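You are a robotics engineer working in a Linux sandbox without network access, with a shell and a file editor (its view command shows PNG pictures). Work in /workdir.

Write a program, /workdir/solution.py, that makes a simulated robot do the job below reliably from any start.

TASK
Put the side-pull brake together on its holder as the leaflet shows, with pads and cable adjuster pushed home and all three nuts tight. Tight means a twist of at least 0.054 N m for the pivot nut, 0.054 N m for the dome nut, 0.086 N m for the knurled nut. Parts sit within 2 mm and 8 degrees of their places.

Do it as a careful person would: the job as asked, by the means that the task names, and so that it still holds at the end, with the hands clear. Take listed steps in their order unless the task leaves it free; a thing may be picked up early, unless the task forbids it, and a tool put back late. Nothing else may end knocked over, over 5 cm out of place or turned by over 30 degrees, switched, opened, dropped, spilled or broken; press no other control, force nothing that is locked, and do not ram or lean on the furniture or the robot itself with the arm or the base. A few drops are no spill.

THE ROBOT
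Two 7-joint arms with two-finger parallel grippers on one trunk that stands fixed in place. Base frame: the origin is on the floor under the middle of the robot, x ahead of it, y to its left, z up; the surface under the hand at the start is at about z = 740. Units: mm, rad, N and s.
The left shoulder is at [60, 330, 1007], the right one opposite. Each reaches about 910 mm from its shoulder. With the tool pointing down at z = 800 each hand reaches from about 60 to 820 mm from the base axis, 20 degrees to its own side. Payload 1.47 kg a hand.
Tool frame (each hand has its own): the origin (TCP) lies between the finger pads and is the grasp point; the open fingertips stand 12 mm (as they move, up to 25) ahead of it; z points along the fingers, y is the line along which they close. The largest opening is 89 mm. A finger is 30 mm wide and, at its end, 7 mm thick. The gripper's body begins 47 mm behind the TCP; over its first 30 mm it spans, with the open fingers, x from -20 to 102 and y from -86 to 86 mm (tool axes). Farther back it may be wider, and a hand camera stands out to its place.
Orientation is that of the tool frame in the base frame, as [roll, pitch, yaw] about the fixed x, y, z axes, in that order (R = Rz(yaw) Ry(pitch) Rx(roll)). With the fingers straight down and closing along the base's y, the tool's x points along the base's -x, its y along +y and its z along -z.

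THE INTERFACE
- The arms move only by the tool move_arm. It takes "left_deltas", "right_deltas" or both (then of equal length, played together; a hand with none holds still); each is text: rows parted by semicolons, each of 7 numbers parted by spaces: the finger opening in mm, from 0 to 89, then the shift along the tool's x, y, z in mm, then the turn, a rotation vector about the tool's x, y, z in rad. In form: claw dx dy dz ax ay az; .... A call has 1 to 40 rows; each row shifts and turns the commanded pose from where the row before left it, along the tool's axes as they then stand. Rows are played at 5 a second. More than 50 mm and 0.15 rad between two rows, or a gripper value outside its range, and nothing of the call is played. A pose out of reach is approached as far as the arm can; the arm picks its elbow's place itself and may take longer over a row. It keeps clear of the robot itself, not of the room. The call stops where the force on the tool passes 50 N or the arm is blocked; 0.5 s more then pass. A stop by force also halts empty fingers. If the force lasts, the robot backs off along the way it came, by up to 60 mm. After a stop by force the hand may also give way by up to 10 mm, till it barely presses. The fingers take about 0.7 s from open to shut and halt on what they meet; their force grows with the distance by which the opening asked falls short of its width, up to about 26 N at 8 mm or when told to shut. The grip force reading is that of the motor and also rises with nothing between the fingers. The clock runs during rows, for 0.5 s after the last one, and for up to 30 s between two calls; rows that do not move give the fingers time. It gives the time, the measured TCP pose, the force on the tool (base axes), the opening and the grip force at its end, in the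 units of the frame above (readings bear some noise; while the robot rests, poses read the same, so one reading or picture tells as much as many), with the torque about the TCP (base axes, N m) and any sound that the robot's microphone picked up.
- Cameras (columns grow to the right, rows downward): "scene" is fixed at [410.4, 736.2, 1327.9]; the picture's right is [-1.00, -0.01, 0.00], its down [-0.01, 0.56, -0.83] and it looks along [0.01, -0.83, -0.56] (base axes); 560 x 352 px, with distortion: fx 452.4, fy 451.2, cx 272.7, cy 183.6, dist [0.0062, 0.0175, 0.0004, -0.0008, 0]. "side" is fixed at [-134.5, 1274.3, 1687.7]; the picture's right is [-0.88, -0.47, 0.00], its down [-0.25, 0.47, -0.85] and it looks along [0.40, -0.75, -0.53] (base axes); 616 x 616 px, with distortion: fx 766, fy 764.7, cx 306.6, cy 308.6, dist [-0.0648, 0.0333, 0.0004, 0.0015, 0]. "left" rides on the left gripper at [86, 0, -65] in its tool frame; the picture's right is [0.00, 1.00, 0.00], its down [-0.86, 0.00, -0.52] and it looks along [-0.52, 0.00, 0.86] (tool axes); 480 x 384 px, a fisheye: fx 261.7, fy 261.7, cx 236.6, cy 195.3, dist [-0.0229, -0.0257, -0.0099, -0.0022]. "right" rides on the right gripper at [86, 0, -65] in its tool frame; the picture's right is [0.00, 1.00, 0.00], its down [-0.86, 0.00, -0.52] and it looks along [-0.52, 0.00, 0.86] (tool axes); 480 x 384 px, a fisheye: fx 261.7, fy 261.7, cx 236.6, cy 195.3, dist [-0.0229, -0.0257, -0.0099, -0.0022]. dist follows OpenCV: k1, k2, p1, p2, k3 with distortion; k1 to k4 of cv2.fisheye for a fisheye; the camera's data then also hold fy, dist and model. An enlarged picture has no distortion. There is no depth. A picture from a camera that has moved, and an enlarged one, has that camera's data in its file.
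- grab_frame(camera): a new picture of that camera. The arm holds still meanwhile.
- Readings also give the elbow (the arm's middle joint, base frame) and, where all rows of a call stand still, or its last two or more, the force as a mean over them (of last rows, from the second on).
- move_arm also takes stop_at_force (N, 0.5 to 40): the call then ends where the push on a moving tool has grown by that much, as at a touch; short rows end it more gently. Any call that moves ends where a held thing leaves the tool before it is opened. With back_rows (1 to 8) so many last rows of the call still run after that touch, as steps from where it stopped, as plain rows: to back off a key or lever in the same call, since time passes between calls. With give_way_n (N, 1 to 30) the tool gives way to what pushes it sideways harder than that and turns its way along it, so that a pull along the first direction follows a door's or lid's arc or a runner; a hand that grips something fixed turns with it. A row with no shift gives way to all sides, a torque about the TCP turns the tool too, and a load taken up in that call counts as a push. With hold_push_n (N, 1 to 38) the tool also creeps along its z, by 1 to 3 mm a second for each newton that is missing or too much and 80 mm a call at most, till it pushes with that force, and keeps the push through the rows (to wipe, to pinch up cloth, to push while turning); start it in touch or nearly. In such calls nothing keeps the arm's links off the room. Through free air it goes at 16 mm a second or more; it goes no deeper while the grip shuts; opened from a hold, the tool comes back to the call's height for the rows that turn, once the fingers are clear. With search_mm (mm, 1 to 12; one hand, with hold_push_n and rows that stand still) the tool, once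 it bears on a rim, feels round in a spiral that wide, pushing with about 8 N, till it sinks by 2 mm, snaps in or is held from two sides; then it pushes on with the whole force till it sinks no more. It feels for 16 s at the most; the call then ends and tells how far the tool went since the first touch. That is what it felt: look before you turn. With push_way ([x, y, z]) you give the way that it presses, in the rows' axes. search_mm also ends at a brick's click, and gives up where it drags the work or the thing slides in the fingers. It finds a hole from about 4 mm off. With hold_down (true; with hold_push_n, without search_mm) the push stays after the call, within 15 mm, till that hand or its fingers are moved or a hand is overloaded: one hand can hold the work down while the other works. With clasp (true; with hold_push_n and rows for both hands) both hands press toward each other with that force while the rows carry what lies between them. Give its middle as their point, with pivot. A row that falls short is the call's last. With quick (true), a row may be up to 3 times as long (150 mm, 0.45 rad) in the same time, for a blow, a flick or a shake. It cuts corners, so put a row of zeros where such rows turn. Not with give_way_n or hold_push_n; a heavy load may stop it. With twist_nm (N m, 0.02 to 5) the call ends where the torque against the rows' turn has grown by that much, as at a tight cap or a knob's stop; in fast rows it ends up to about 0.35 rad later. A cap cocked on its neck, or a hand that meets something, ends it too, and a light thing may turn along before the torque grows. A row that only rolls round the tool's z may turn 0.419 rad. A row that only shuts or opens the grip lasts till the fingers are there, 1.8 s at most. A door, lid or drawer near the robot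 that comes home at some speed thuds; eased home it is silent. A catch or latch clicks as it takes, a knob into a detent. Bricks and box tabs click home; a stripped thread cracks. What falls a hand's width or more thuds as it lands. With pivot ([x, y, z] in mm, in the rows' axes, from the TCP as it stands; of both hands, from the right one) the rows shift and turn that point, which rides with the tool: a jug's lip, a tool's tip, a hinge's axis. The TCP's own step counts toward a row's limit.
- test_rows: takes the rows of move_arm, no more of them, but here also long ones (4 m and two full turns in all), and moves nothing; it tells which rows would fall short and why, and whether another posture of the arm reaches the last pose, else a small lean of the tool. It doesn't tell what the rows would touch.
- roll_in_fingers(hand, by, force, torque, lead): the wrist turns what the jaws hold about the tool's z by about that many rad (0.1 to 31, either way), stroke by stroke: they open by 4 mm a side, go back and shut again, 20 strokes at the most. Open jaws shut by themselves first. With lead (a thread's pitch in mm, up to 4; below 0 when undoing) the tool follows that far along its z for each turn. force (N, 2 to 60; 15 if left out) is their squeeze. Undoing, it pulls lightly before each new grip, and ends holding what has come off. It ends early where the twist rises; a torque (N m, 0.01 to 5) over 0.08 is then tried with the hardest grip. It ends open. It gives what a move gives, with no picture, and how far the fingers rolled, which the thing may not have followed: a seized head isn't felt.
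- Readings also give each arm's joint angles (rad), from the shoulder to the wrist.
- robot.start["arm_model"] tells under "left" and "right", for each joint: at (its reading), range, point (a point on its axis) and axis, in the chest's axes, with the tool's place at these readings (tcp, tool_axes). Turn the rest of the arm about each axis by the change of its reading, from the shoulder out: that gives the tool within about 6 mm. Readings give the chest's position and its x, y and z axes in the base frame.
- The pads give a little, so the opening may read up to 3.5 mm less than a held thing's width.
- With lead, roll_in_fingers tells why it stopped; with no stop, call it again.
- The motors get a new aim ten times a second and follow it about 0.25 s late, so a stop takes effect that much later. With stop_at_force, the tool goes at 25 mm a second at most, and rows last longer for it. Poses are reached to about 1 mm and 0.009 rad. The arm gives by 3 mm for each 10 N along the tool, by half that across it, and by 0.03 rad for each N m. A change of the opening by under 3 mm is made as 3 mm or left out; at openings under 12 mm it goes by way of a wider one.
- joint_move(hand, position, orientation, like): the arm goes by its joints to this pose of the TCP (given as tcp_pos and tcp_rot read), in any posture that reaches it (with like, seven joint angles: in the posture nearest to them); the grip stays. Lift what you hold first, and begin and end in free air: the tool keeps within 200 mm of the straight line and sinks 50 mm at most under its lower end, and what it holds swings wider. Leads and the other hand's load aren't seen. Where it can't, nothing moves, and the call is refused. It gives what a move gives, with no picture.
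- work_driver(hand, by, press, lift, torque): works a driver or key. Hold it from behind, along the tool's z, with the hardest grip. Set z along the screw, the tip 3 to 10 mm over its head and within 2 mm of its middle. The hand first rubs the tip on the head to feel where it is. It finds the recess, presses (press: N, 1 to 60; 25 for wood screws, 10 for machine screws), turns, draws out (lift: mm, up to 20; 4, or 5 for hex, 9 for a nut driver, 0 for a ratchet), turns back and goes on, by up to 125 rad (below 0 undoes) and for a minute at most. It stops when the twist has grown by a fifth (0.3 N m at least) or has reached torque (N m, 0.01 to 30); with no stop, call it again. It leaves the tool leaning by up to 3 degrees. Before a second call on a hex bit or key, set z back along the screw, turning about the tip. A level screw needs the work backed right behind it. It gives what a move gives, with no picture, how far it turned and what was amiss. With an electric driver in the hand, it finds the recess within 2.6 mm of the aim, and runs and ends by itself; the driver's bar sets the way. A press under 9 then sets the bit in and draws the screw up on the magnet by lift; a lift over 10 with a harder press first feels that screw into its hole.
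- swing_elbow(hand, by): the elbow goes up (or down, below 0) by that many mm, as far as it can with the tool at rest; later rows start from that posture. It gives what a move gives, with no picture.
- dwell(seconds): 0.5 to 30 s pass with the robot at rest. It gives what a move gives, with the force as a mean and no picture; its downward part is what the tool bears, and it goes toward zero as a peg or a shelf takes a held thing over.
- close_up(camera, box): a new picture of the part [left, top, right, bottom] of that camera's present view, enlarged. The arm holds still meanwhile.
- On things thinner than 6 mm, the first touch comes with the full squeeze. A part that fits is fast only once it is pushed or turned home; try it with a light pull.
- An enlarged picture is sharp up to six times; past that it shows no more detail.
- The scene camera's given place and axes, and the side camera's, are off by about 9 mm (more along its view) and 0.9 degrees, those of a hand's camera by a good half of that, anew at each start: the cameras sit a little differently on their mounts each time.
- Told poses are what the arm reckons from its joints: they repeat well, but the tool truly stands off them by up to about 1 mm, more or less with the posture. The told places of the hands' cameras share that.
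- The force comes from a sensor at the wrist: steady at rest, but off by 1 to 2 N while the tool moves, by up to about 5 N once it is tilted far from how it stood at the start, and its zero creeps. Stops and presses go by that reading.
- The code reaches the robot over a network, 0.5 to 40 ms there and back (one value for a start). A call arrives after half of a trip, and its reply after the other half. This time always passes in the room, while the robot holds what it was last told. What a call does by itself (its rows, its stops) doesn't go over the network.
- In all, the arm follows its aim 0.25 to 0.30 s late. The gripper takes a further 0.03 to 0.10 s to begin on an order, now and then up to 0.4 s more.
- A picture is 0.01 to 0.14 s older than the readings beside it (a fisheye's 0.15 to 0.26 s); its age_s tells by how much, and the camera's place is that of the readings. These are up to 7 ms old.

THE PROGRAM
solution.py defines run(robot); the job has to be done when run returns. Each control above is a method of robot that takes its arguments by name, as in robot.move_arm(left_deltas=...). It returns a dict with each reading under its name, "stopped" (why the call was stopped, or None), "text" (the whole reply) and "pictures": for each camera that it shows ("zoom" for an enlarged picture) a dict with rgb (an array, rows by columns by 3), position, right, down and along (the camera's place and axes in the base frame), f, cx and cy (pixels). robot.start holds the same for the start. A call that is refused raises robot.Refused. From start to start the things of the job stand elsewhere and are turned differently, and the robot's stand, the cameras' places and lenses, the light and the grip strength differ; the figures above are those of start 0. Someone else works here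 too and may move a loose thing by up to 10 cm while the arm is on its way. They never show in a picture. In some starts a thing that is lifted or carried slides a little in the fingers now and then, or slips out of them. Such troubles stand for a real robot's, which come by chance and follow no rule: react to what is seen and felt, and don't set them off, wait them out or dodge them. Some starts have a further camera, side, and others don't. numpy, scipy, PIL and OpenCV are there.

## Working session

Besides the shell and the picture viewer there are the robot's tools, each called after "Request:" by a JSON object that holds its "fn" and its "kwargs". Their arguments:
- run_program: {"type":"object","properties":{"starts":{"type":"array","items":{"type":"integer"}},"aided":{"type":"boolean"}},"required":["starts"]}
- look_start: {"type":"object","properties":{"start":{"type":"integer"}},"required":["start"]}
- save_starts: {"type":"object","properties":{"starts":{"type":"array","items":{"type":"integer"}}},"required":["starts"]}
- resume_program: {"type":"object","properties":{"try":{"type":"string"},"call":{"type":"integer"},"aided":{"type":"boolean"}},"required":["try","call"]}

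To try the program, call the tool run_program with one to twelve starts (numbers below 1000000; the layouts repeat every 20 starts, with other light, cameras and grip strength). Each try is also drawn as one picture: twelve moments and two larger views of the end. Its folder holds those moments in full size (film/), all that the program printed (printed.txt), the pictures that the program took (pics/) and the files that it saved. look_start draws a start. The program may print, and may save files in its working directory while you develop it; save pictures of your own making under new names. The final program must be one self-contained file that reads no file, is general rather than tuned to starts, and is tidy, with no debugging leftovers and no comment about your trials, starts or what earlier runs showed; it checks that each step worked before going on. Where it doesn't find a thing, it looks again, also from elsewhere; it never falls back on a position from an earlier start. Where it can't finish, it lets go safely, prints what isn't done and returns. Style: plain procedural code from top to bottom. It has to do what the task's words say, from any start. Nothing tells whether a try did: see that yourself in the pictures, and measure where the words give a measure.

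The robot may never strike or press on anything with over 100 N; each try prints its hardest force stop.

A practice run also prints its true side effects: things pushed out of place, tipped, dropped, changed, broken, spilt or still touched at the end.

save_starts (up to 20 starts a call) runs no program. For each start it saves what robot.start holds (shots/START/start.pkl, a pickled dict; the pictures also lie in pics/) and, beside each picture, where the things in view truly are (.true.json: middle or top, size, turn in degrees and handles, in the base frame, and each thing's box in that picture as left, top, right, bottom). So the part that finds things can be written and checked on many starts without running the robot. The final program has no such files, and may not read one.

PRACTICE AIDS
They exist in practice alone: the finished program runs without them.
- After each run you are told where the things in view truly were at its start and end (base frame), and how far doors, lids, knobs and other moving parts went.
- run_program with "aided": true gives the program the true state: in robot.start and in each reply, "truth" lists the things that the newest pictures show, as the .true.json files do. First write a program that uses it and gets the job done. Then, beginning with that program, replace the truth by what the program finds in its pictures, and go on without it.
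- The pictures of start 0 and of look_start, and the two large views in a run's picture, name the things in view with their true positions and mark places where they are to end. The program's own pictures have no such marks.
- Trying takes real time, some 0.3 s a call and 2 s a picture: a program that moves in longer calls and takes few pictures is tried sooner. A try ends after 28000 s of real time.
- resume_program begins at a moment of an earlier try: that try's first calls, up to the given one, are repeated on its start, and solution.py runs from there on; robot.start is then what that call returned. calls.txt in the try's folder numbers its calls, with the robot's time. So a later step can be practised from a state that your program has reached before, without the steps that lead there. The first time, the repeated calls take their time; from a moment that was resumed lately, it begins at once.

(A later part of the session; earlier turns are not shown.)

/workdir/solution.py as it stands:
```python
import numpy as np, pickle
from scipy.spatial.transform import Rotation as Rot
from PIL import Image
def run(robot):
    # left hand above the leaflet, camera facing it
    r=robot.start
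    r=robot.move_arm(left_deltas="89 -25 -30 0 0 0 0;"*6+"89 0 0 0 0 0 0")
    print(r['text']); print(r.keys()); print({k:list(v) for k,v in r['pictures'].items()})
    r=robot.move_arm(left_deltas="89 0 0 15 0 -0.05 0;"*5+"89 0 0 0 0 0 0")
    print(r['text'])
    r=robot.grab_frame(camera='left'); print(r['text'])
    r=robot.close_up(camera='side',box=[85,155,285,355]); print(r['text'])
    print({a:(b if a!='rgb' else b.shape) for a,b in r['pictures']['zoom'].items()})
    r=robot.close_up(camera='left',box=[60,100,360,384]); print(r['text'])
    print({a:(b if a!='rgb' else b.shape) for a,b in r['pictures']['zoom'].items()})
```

View /workdir/runs/002_start0/film.png

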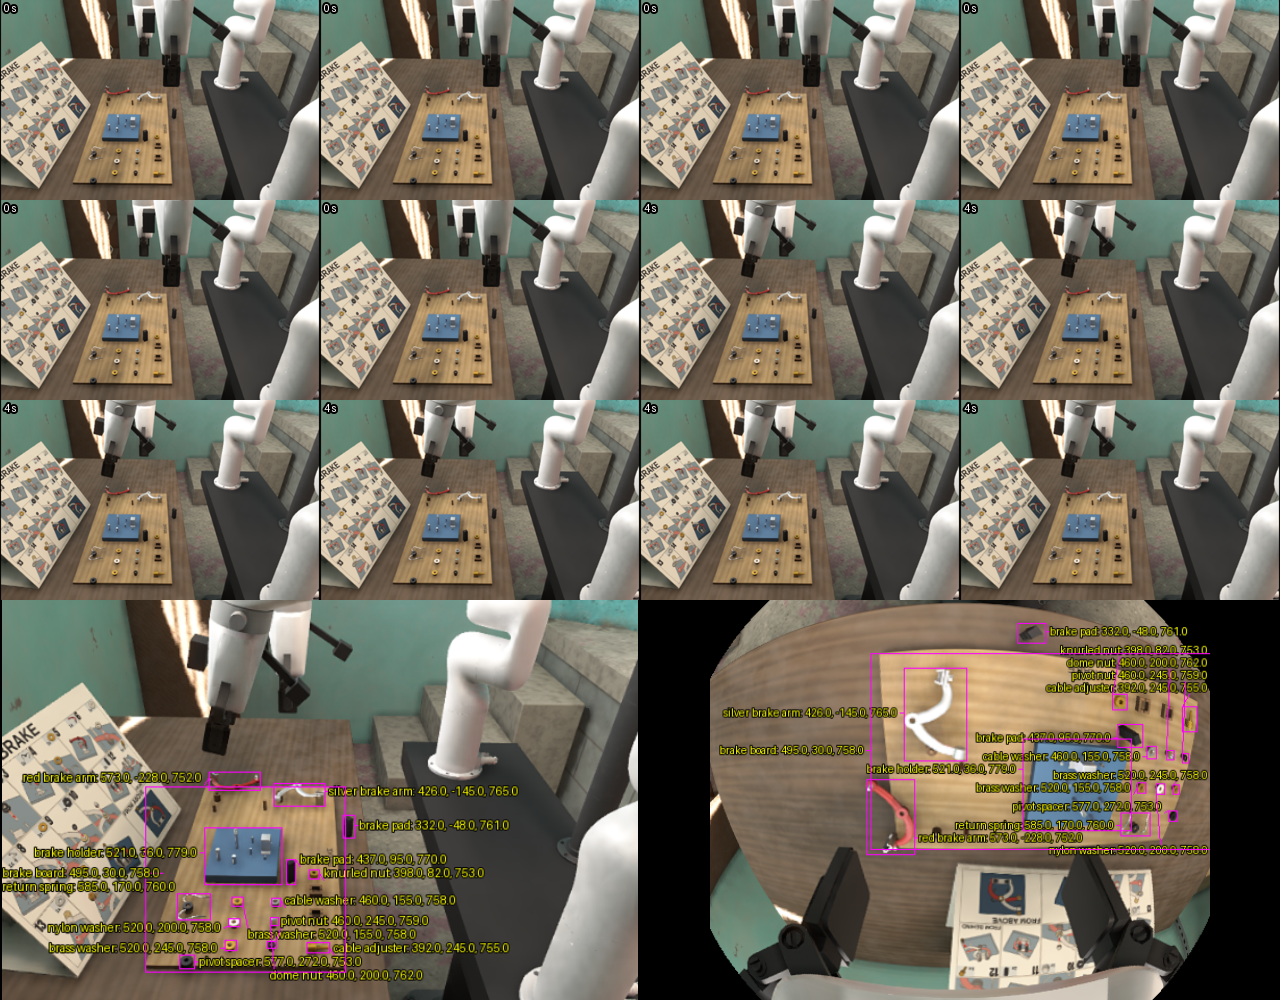

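View /workdir/runs/002_start0/pics/004_zoom.png

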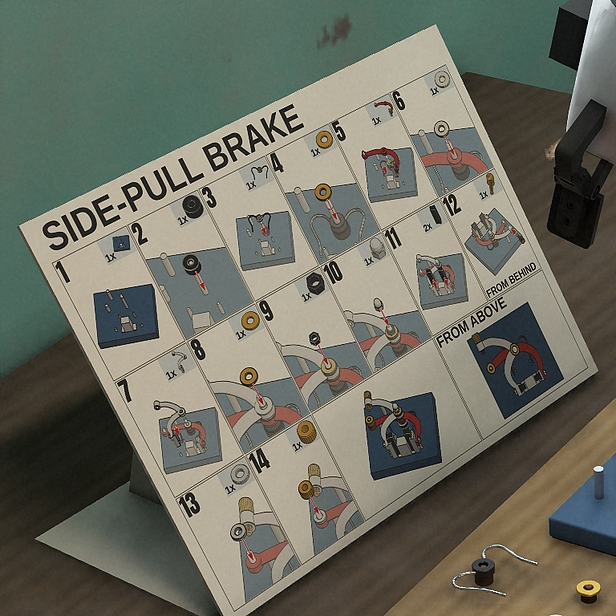

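View /workdir/runs/002_start0/pics/003_left.png

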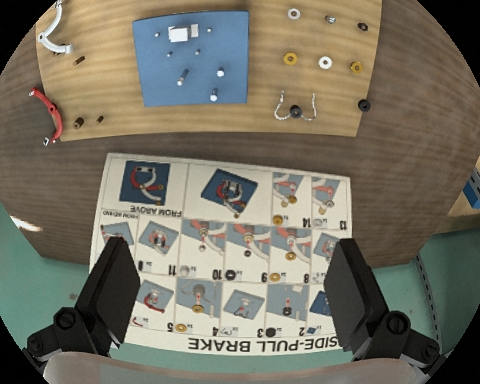

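```bash
cd /workdir; cat > lib0.py <<'E'
import numpy as np, pickle, cv2
from scipy.spatial.transform import Rotation as Rot
from PIL import Image
def Rof(rpy): return Rot.from_euler('xyz',rpy).as_matrix()
DOWN=np.diag([-1.,1,-1])
def Rz(a): return Rot.from_rotvec([0,0,a]).as_matrix()
def Ry(a): return Rot.from_rotvec([0,a,0]).as_matrix()
def Rx(a): return Rot.from_rotvec([a,0,0]).as_matrix()
class S: pass
def pose(h): return np.array(S.r[h+'_tcp_pos'],float),Rof(S.r[h+'_tcp_rot'])
def goto(h,p,R=None,g=89,step=40,rstep=0.12,**kw):
    p0,R0=pose(h)
    if R is None: R=R0
    p=np.array(p,float)
    rv=Rot.from_matrix(R0.T@R).as_rotvec()
    n=int(max(1,np.ceil(np.linalg.norm(p-p0)/step),np.ceil(np.linalg.norm(rv)/rstep)))
    rows=[]
    for i in range(n):
        Ri=R0@Rot.from_rotvec(rv*i/n).as_matrix()
        d=Ri.T@(p-p0)/n
        rows.append(f"{g} "+" ".join(f"{v:.4f}" for v in [*d,*(rv/n)]))
    S.r=S.robot.move_arm(**{h+'_deltas':";".join(rows)},**kw)
    p1,R1=pose(h)
    print('goto',h,p.round(1),'->',p1,'rot err %.3f'%np.linalg.norm(Rot.from_matrix(R1.T@R).as_rotvec()),S.r['stopped'],S.r[h+'_ft_force'])
    return S.r
E
cat lib0.py > solution.py; cat >> solution.py <<'E'
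def run(robot):
    S.robot=robot; S.r=robot.start
    goto('right',[400,-300,1050])
    goto('left',[600,88,1030],Ry(-0.75)@DOWN)
    robot.grab_frame(camera='left')
    for j in range(3):
        for i in range(3):
            x0=60+i*115;y0=0+j*95
            robot.close_up(camera='left',box=[x0,y0,x0+130,y0+110])
    # parts
    goto('left',[521,36,900],DOWN)
    robot.grab_frame(camera='left')
    robot.close_up(camera='left',box=[130,40,350,260])
    goto('left',[540,200,850],DOWN)
    robot.grab_frame(camera='left')
    robot.close_up(camera='left',box=[130,40,350,260])
E
```

```text
(no output)
```

Request:
{"fn": "run_program", "kwargs": {"starts": [0]}}

```text
start 0: the program ran to its end; ended at 8 s after 18 calls; force stops 0; side effects: none; picture: runs/003_start0/film.png
truly, at the start (base frame, mm): pivot spacer middle [577.0, 272.0, 753.0], turned 47.0 degrees; return spring middle [585.0, 170.0, 760.0], turned -90.0 degrees; brass washer middle [520.0, 245.0, 758.0], turned -90.0 degrees; red brake arm middle [573.0, -228.0, 752.0], turned 42.0 degrees; nylon washer middle [520.0, 200.0, 758.0], turned -90.0 degrees; silver brake arm middle [426.0, -145.0, 765.0], turned -99.0 degrees; brass washer middle [520.0, 155.0, 758.0], turned -90.0 degrees; brake pad middle [332.0, -48.0, 761.0], turned 128.0 degrees; brake pad middle [437.0, 95.0, 770.0], turned 28.0 degrees; cable adjuster middle [392.0, 245.0, 755.0], turned -90.0 degrees; cable washer middle [460.0, 155.0, 758.0], turned -90.0 degrees; pivot nut middle [460.0, 245.0, 759.0], turned -90.0 degrees; dome nut middle [460.0, 200.0, 762.0], turned -90.0 degrees; knurled nut middle [398.0, 82.0, 753.0], turned -174.0 degrees; brake holder middle [521.0, 36.0, 779.0], turned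 -90.0 degrees; brake board middle [495.0, 30.0, 758.0], turned -90.0 degrees
truly, at the end (base frame, mm): pivot spacer middle [577.0, 272.0, 753.0], turned 47.0 degrees; return spring middle [585.0, 170.0, 760.0], turned -90.0 degrees; brass washer middle [520.0, 245.0, 758.0], turned -90.0 degrees; red brake arm middle [573.0, -228.0, 752.0], turned 42.0 degrees; nylon washer middle [520.0, 200.0, 758.0], turned -90.0 degrees; silver brake arm middle [426.0, -145.0, 765.0], turned -99.0 degrees; brass washer middle [520.0, 155.0, 758.0], turned -90.0 degrees; brake pad middle [332.0, -48.0, 761.0], turned 128.0 degrees; brake pad middle [437.0, 95.0, 770.0], turned 28.0 degrees; cable adjuster middle [392.0, 245.0, 755.0], turned -90.0 degrees; cable washer middle [460.0, 155.0, 758.0], turned -90.0 degrees; pivot nut middle [460.0, 245.0, 759.0], turned -90.0 degrees; dome nut middle [460.0, 200.0, 762.0], turned -90.0 degrees; knurled nut middle [398.0, 82.0, 753.0], turned -174.0 degrees; brake holder middle [521.0, 36.0, 779.0], turned -90.0 degrees; brake board middle [495.0, 30.0, 758.0], turned -90.0 degrees
goto right [ 400. -300. 1050.] -> [ 399.8 -299.7 1049.4] rot err 0.001 None [-0.4, 0.3, 0.1]
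goto left [ 600.   88. 1030.] -> [ 599.9   87.7 1030.3] rot err 0.004 None [0.1, -0.2, 0.4]
goto left [521.  36. 900.] -> [521.   35.9 900.6] rot err 0.006 None [-0.4, 0.5, 0.1]
goto left [540. 200. 850.] -> [540.5 200.7 849.5] rot err 0.004 None [-0.3, -0.1, -0.2]
```

```bash
cd /workdir; ls runs/003_start0/pics | grep png; python3 -c "
from PIL import Image
import glob
fs=sorted(glob.glob('runs/003_start0/pics/*zoom.png'))
ims=[Image.open(f) for f in fs]
print([i.size for i in ims])
W=Image.new('RGB',(1440,1440))
for k in range(9): W.paste(ims[k],(480*(k%3),480*(k//3)))
W.rotate(180).save('pics/leaf.png')
"
```

```text
000_left.png
000_right.png
000_scene.png
000_side.png
003_left.png
004_zoom.png
005_zoom.png
006_zoom.png
007_zoom.png
008_zoom.png
009_zoom.png
010_zoom.png
011_zoom.png
012_zoom.png
015_left.png
016_zoom.png
018_left.png
019_zoom.png
[(480, 480), (480, 480), (480, 480), (480, 480), (480, 480), (480, 480), (480, 480), (480, 480), (480, 480), (480, 480), (480, 480)]
```

View /workdir/pics/leaf.png

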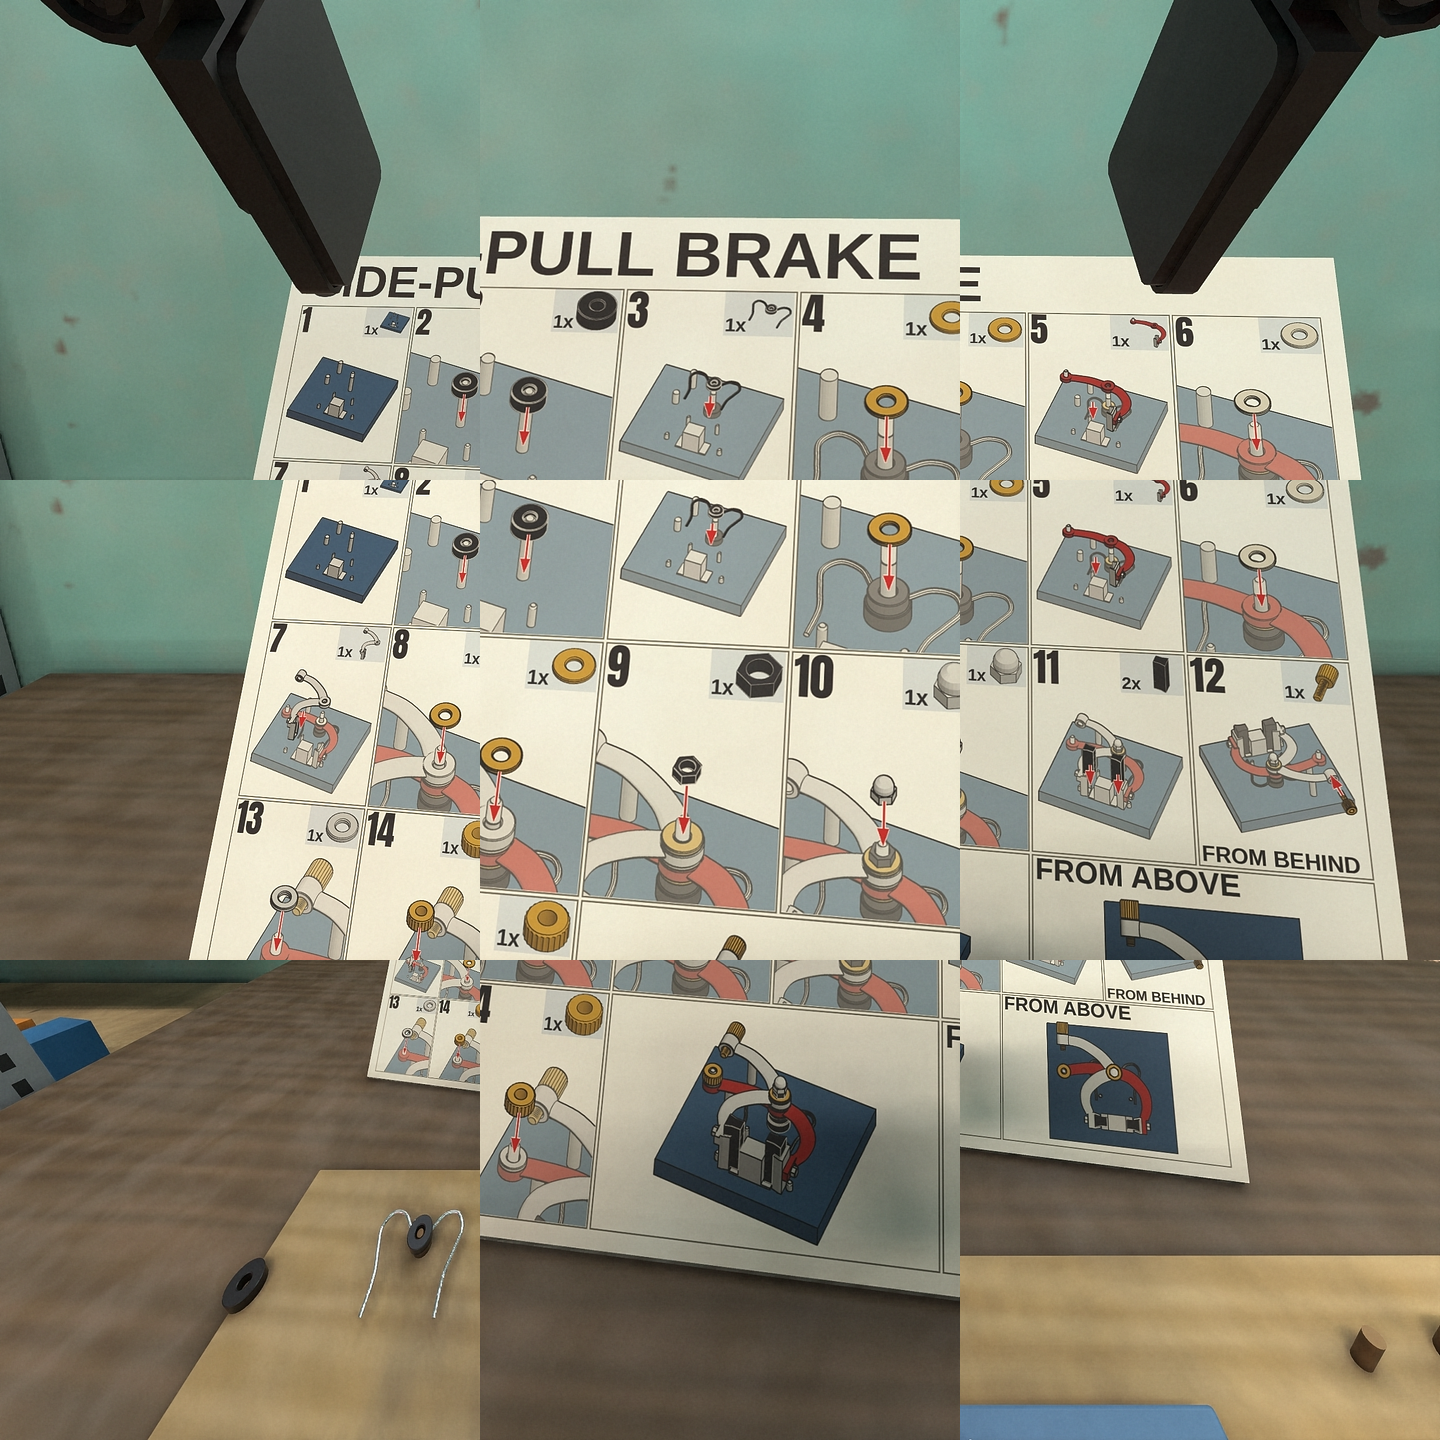

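```bash
cd /workdir; cat > mont.py <<'E'
import sys
from PIL import Image, ImageDraw
def mont(fs,out,cols=3,size=480,rot=0):
    ims=[Image.open(f).convert('RGB') if isinstance(f,str) else Image.fromarray(f) for f in fs]
    rows=(len(ims)+cols-1)//cols
    h=max(int(i.size[1]*size/i.size[0]) for i in ims)
    W=Image.new('RGB',(size*min(cols,len(ims)),h*rows))
    for k,i in enumerate(ims):
        i=i.resize((size,int(i.size[1]*size/i.size[0])),Image.LANCZOS)
        if rot: i=i.rotate(rot)
        if isinstance(fs[k],str): ImageDraw.Draw(i).text((3,3),fs[k].split('/')[-1][:-4],fill=(255,255,0))
        W.paste(i,(size*(k%cols),h*(k//cols)))
    W.save(out)
if __name__=='__main__':
    mont(sys.argv[4:],sys.argv[1],int(sys.argv[2]),int(sys.argv[3]))
E
cd runs/003_start0/pics; python3 /workdir/mont.py /workdir/pics/a.png 2 480 015_left.png 018_left.png 016_zoom.png 019_zoom.png
```

```text
(no output)
```

View /workdir/pics/a.png

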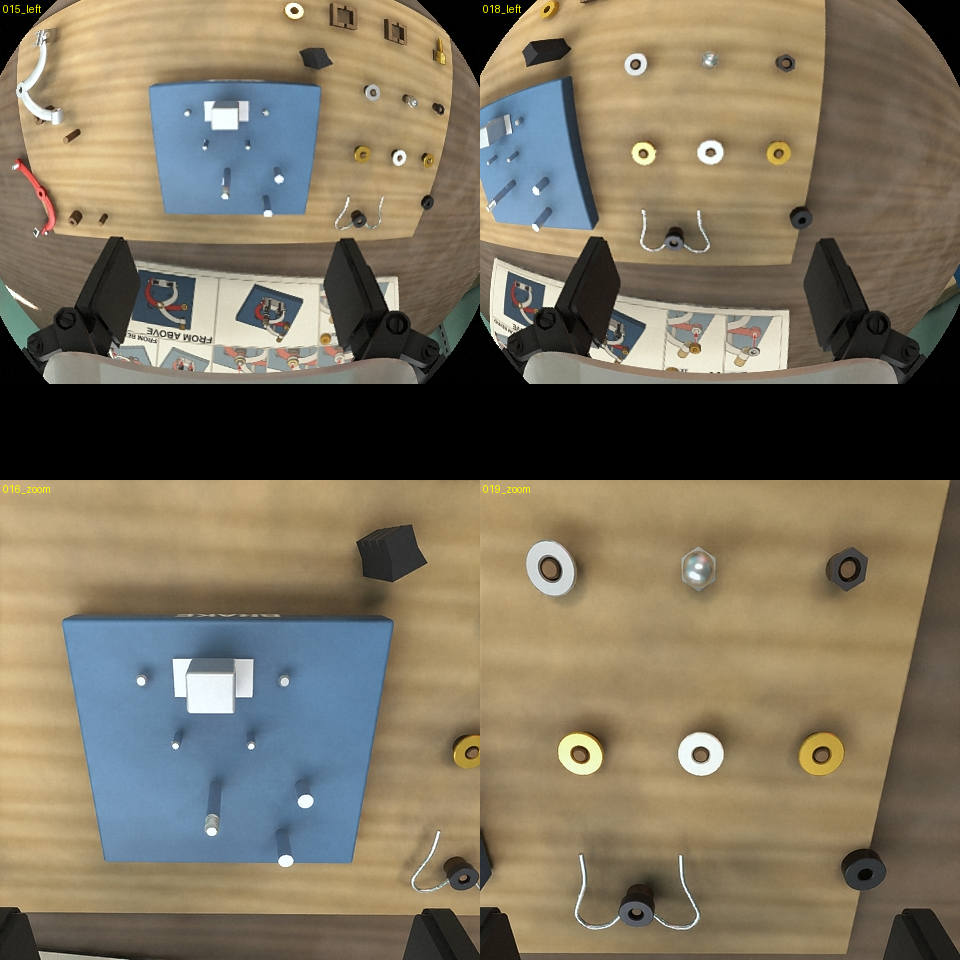

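```bash
cd /workdir; cat >> lib0.py <<'E'
CAMP=np.array([86.,0,-65]); CAMA=np.array([-0.5175,0,0.8557])
def look(h,t,R,dist,half,jm=False):
    t=np.array(t,float)
    p=t-R@(CAMP+CAMA*dist)
    if jm:
        try: S.r=S.robot.joint_move(hand=h,position=list(p),orientation=list(Rot.from_matrix(R).as_euler('xyz')))
        except Exception as e: print('refused',e); return
    else: goto(h,p,R)
    w=261.7*half/dist
    r=S.robot.close_up(camera=h,box=[236.6-w,195.3-w,236.6+w,195.3+w])
    return r
E
cat lib0.py > solution.py; cat >> solution.py <<'E'
def run(robot):
    S.robot=robot; S.r=robot.start
    goto('right',[400,-400,1050])
    # holder
    H=[571,-64,785]
    for yaw,pit in [(0,0.54),(0,0),(0,-0.5),(-1.0,-0.4),(-1.57,-0.5)]:
        look('left',H,Rz(yaw)@Ry(pit)@DOWN,230,70)
    goto('left',[480,100,950],DOWN)
    look('left',[540,100,755],Ry(-0.5)@DOWN,220,70)
    look('left',[635,70,760],Ry(-0.5)@DOWN,220,40)
    look('left',[442,145,755],Ry(0.54)@DOWN,220,25)
    look('left',[442,145,755],Rz(-1.57)@Ry(-0.5)@DOWN,220,25)
    look('left',[473,-12,770],Rz(-0.8)@Ry(-0.4)@DOWN,220,28)
    look('left',[473,-12,790],Rz(0)@Ry(0.54)@DOWN,220,20)
    look('left',[451,-96,753],Rz(0)@Ry(-0.4)@DOWN,220,20)
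    goto('left',[400,300,1050],DOWN)
    for T in ([624,-242,766],[447,-214,756]):
        for yaw,pit in [(0,0.54),(0,-0.4),(1.57,-0.4)]:
            look('right',T,Rz(yaw)@Ry(pit)@DOWN,230,62)
E
```

```text
(no output)
```

Request:
{"fn": "run_program", "kwargs": {"starts": [3]}}

```text
start 3: the program ran to its end; ended at 50 s after 39 calls; force stops 0; side effects: none; picture: runs/004_start3/film.png
truly, at the start (base frame, mm): pivot spacer middle [702.0, 51.0, 744.0], turned -110.0 degrees; return spring middle [635.0, 70.0, 760.0], turned -90.0 degrees; brass washer middle [570.0, 145.0, 758.0], turned -90.0 degrees; red brake arm middle [624.0, -242.0, 766.0], turned -90.0 degrees; nylon washer middle [570.0, 100.0, 758.0], turned -90.0 degrees; silver brake arm middle [447.0, -214.0, 756.0], turned -101.0 degrees; brass washer middle [570.0, 55.0, 758.0], turned -90.0 degrees; brake pad middle [382.0, 125.0, 761.0], turned -168.0 degrees; brake pad middle [473.0, -12.0, 770.0], turned -47.0 degrees; cable adjuster middle [442.0, 145.0, 755.0], turned -90.0 degrees; cable washer middle [510.0, 55.0, 758.0], turned -90.0 degrees; pivot nut middle [510.0, 145.0, 759.0], turned -90.0 degrees; dome nut middle [510.0, 100.0, 762.0], turned -90.0 degrees; knurled nut middle [451.0, -96.0, 753.0], turned -141.0 degrees; brake board middle [545.0, -70.0, 758.0], turned -90.0 degrees; brake holder middle [571.0, -64.0, 779.0], turned -90.0 degrees
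truly, at the end (base frame, mm): pivot spacer middle [702.0, 51.0, 744.0], turned -110.0 degrees; return spring middle [635.0, 70.0, 760.0], turned -90.0 degrees; brass washer middle [570.0, 145.0, 758.0], turned -90.0 degrees; red brake arm middle [624.0, -242.0, 766.0], turned -90.0 degrees; nylon washer middle [570.0, 100.0, 758.0], turned -90.0 degrees; silver brake arm middle [447.0, -214.0, 756.0], turned -101.0 degrees; brass washer middle [570.0, 55.0, 758.0], turned -90.0 degrees; brake pad middle [382.0, 125.0, 761.0], turned -168.0 degrees; brake pad middle [473.0, -12.0, 770.0], turned -47.0 degrees; cable adjuster middle [442.0, 145.0, 755.0], turned -90.0 degrees; cable washer middle [510.0, 55.0, 758.0], turned -90.0 degrees; pivot nut middle [510.0, 145.0, 759.0], turned -90.0 degrees; dome nut middle [510.0, 100.0, 762.0], turned -90.0 degrees; knurled nut middle [451.0, -96.0, 753.0], turned -141.0 degrees; brake board middle [545.0, -70.0, 758.0], turned -90.0 degrees; brake holder middle [571.0, -64.0, 779.0], turned -90.0 degrees
goto right [ 400. -400. 1050.] -> [ 399.9 -399.3 1049.6] rot err 0.000 None [0.2, -0.2, 0.0]
goto left [610.4 -64.  915. ] -> [565.6  -4.7 945.5] rot err 0.125 None [1.1, 0.4, 0.0]
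goto left [538.  -64.  916.8] -> [538.1 -63.8 917.9] rot err 0.004 None [-0.1, 0.2, 0.1]
goto left [478.8 -64.  884.8] -> [478.6 -63.5 884. ] rot err 0.003 None [0.0, -0.1, -0.3]
goto left [526.8   4.8 893.5] -> [526.5   3.6 894.1] rot err 0.004 None [-0.1, -0.2, 0.1]
goto left [570.9  28.2 884.8] -> [543.1  13.3 890.4] rot err 0.370 None [0.0, -0.1, -0.2]
goto left [480. 100. 950.] -> [479.8  99.7 950.6] rot err 0.007 None [0.0, -0.3, 0.3]
goto left [456.5 100.  849.8] -> [456.2 100.3 849. ] rot err 0.005 None [-0.2, -0.3, -0.2]
goto left [551.5  70.  854.8] -> [552.   69.9 855.1] rot err 0.006 None [-0.6, -0.2, 0.5]
goto left [481.5 145.  875. ] -> [481.1 144.3 874.9] rot err 0.011 None [0.6, -0.2, 1.0]
goto left [441.9 228.5 849.8] -> [453.1 202.7 858.3] rot err 0.567 None [0.0, 0.1, 0.1]
goto left [421.7  40.8 872.7] -> [421.6  40.4 873.2] rot err 0.005 None [0.2, -0.3, 0.0]
goto left [512.5 -12.  910. ] -> [512.7 -12.5 910.6] rot err 0.002 None [-0.4, 0.1, 0.3]
goto left [377.4 -96.  855.7] -> [377.4 -94.9 855.2] rot err 0.002 None [-0.1, -0.1, 0.2]
goto left [ 400.  300. 1050.] -> [ 399.7  299.4 1050.7] rot err 0.005 None [0.0, -0.2, 0.1]
goto right [ 663.4 -242.   896. ] -> [ 636.5 -257.   910.3] rot err 0.057 None [0.2, -0.6, 0.4]
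goto right [ 542.3 -242.   874.5] -> [ 541.4 -242.   875.3] rot err 0.001 None [0.2, -0.4, 0.0]
goto right [ 623.9 -323.7  874.5] -> [ 582.  -283.   874.3] rot err 0.809 None [0.0, -0.2, 0.3]
goto right [ 486.4 -214.   886. ] -> [ 486.3 -213.6  886.8] rot err 0.004 None [0.0, -0.2, 0.4]
goto right [ 365.3 -214.   864.5] -> [ 365.  -214.   865.4] rot err 0.006 None [-0.3, -0.4, 0.5]
goto right [ 446.9 -295.7  864.5] -> [ 412.6 -260.3  865.2] rot err 0.660 None [-0.1, -0.3, 0.4]
```

```bash
cd /workdir/runs/004_start3/pics; ls *zoom.png | tr '\n' ' '; python3 /workdir/mont.py /workdir/pics/a.png 3 480 $(ls *zoom.png | head -12);  python3 /workdir/mont.py /workdir/pics/b.png 3 480 $(ls *zoom.png | tail -6)
```

```text
003_zoom.png 006_zoom.png 008_zoom.png 010_zoom.png 013_zoom.png 017_zoom.png 019_zoom.png 021_zoom.png 024_zoom.png 026_zoom.png 028_zoom.png 031_zoom.png 035_zoom.png 037_zoom.png 040_zoom.png 042_zoom.png 044_zoom.png 047_zoom.png 
```

View /workdir/pics/a.png

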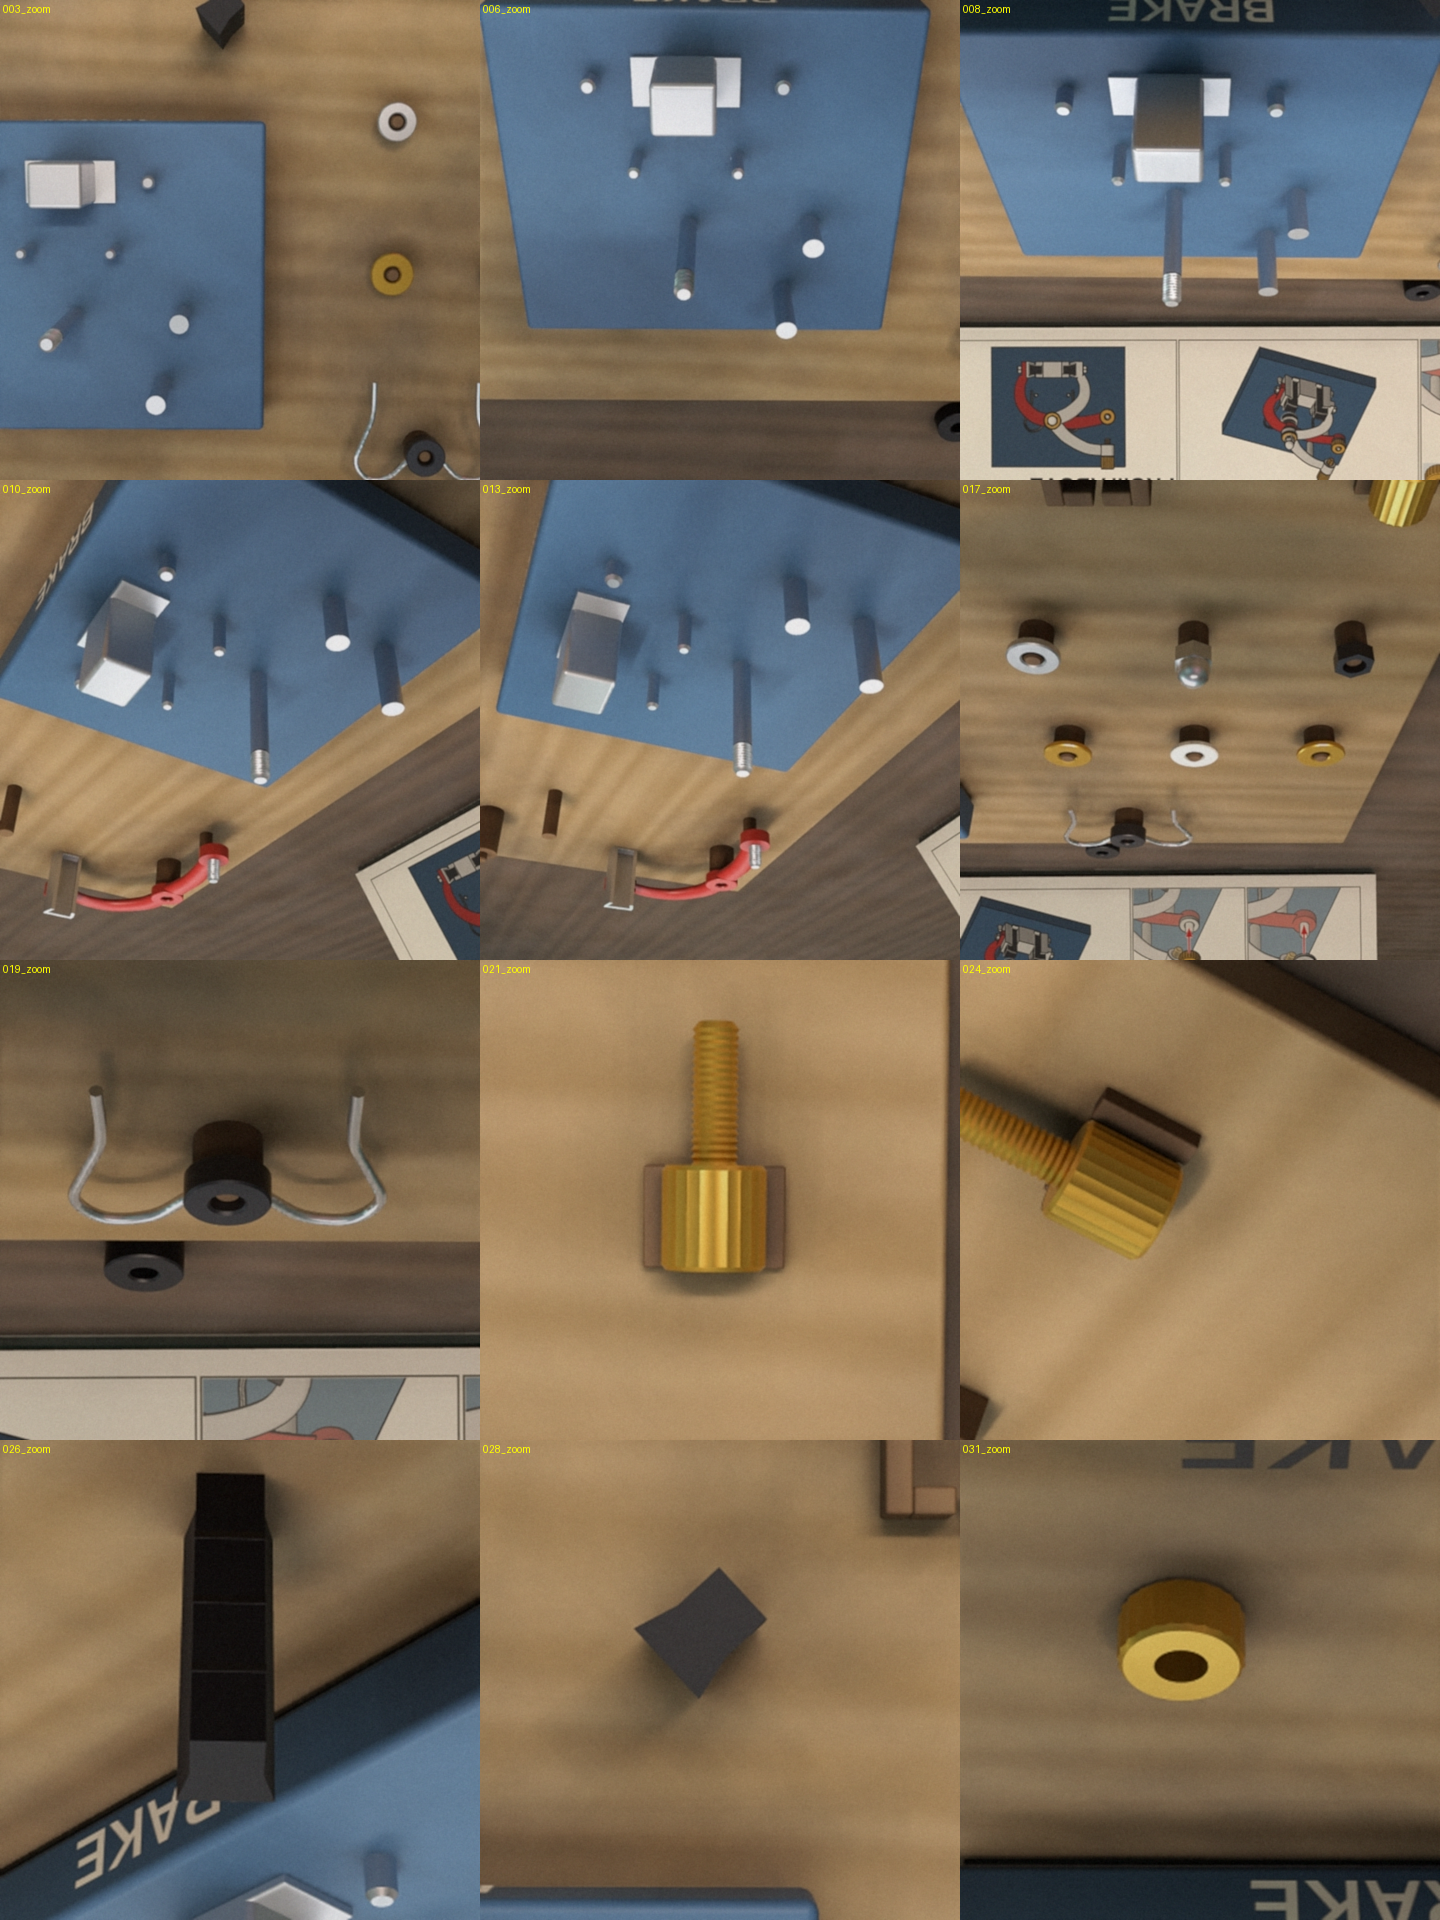

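View /workdir/pics/b.png

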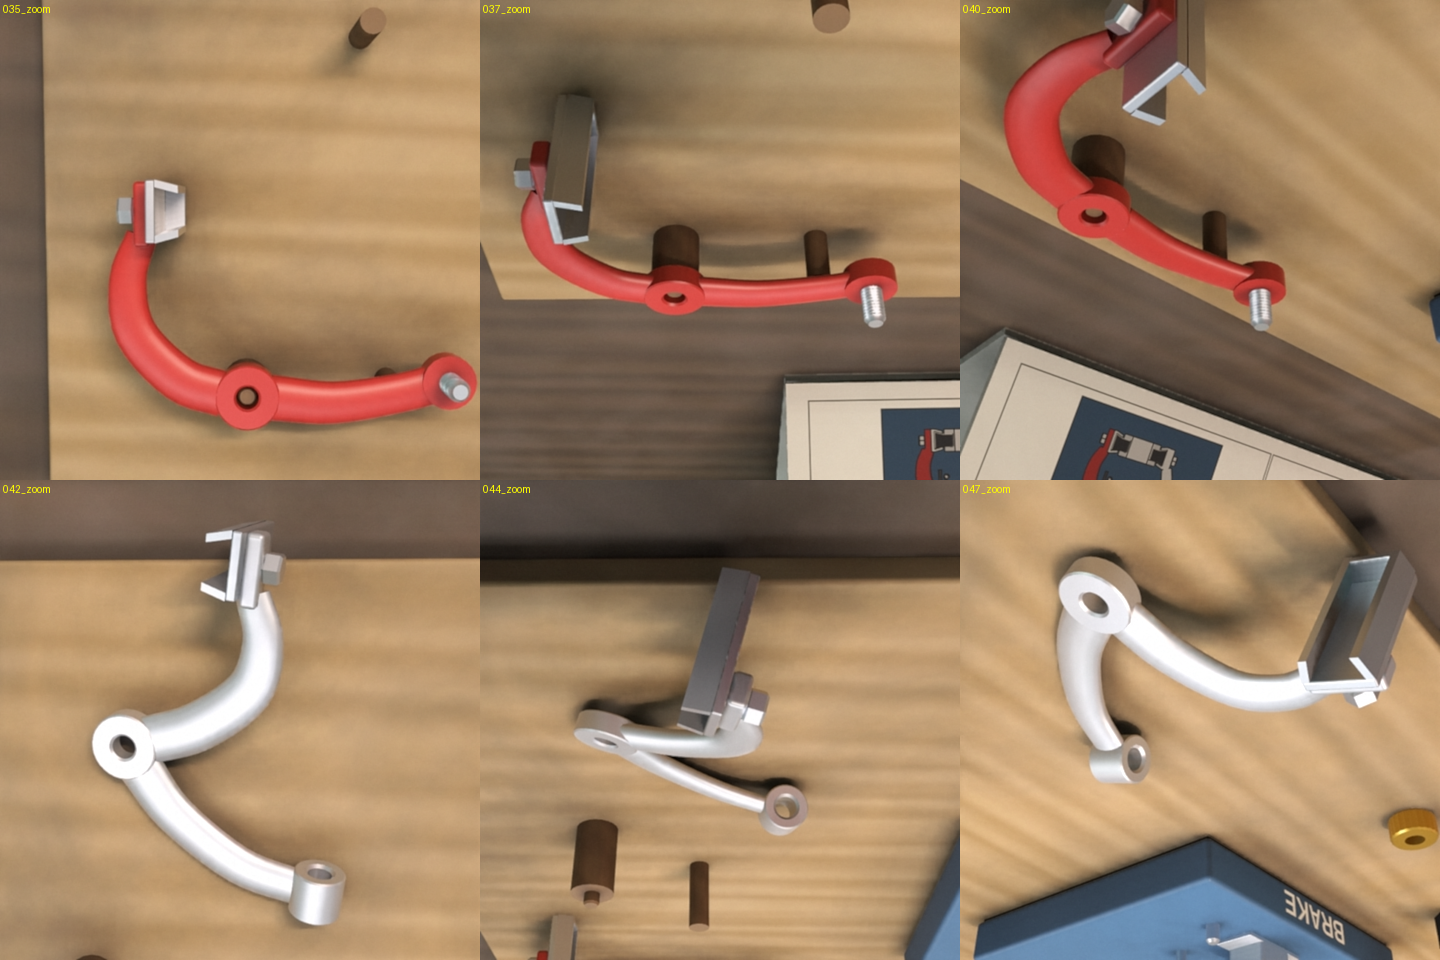

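```bash
cd /workdir; python3 -c "
import pickle,numpy as np
from mont import mont
ims=[]
for s in range(20):
    st=pickle.load(open(f'shots/{s}/start.pkl','rb'))
    p=st['pictures']['right']; ims.append(np.ascontiguousarray(p['rgb'][10:270,40:480]))
    print(s,[ (c,round(st['pictures'][c]['f']),round(st['pictures'][c]['cx']),st['pictures'][c]['rgb'].shape[:2]) for c in st['pictures']]) if s<6 else 0
mont(ims,'pics/a.png',4,440)
"
```

```text
0 [('scene', 452, 273, (352, 560)), ('right', 262, 237, (384, 480)), ('left', 262, 237, (384, 480)), ('side', 766, 307, (616, 616))]
1 [('scene', 487, 273, (352, 560)), ('right', 262, 237, (384, 480)), ('left', 262, 237, (384, 480)), ('side', 603, 307, (616, 616))]
2 [('scene', 479, 273, (352, 560)), ('right', 262, 237, (384, 480)), ('left', 262, 237, (384, 480)), ('side', 766, 307, (616, 616))]
3 [('scene', 471, 273, (352, 560)), ('right', 262, 237, (384, 480)), ('left', 262, 237, (384, 480)), ('side', 626, 307, (616, 616))]
4 [('scene', 487, 273, (352, 560)), ('right', 262, 237, (384, 480)), ('left', 262, 237, (384, 480)), ('side', 604, 307, (616, 616))]
5 [('scene', 487, 273, (352, 560)), ('right', 262, 237, (384, 480)), ('left', 262, 237, (384, 480)), ('side', 626, 307, (616, 616))]
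```

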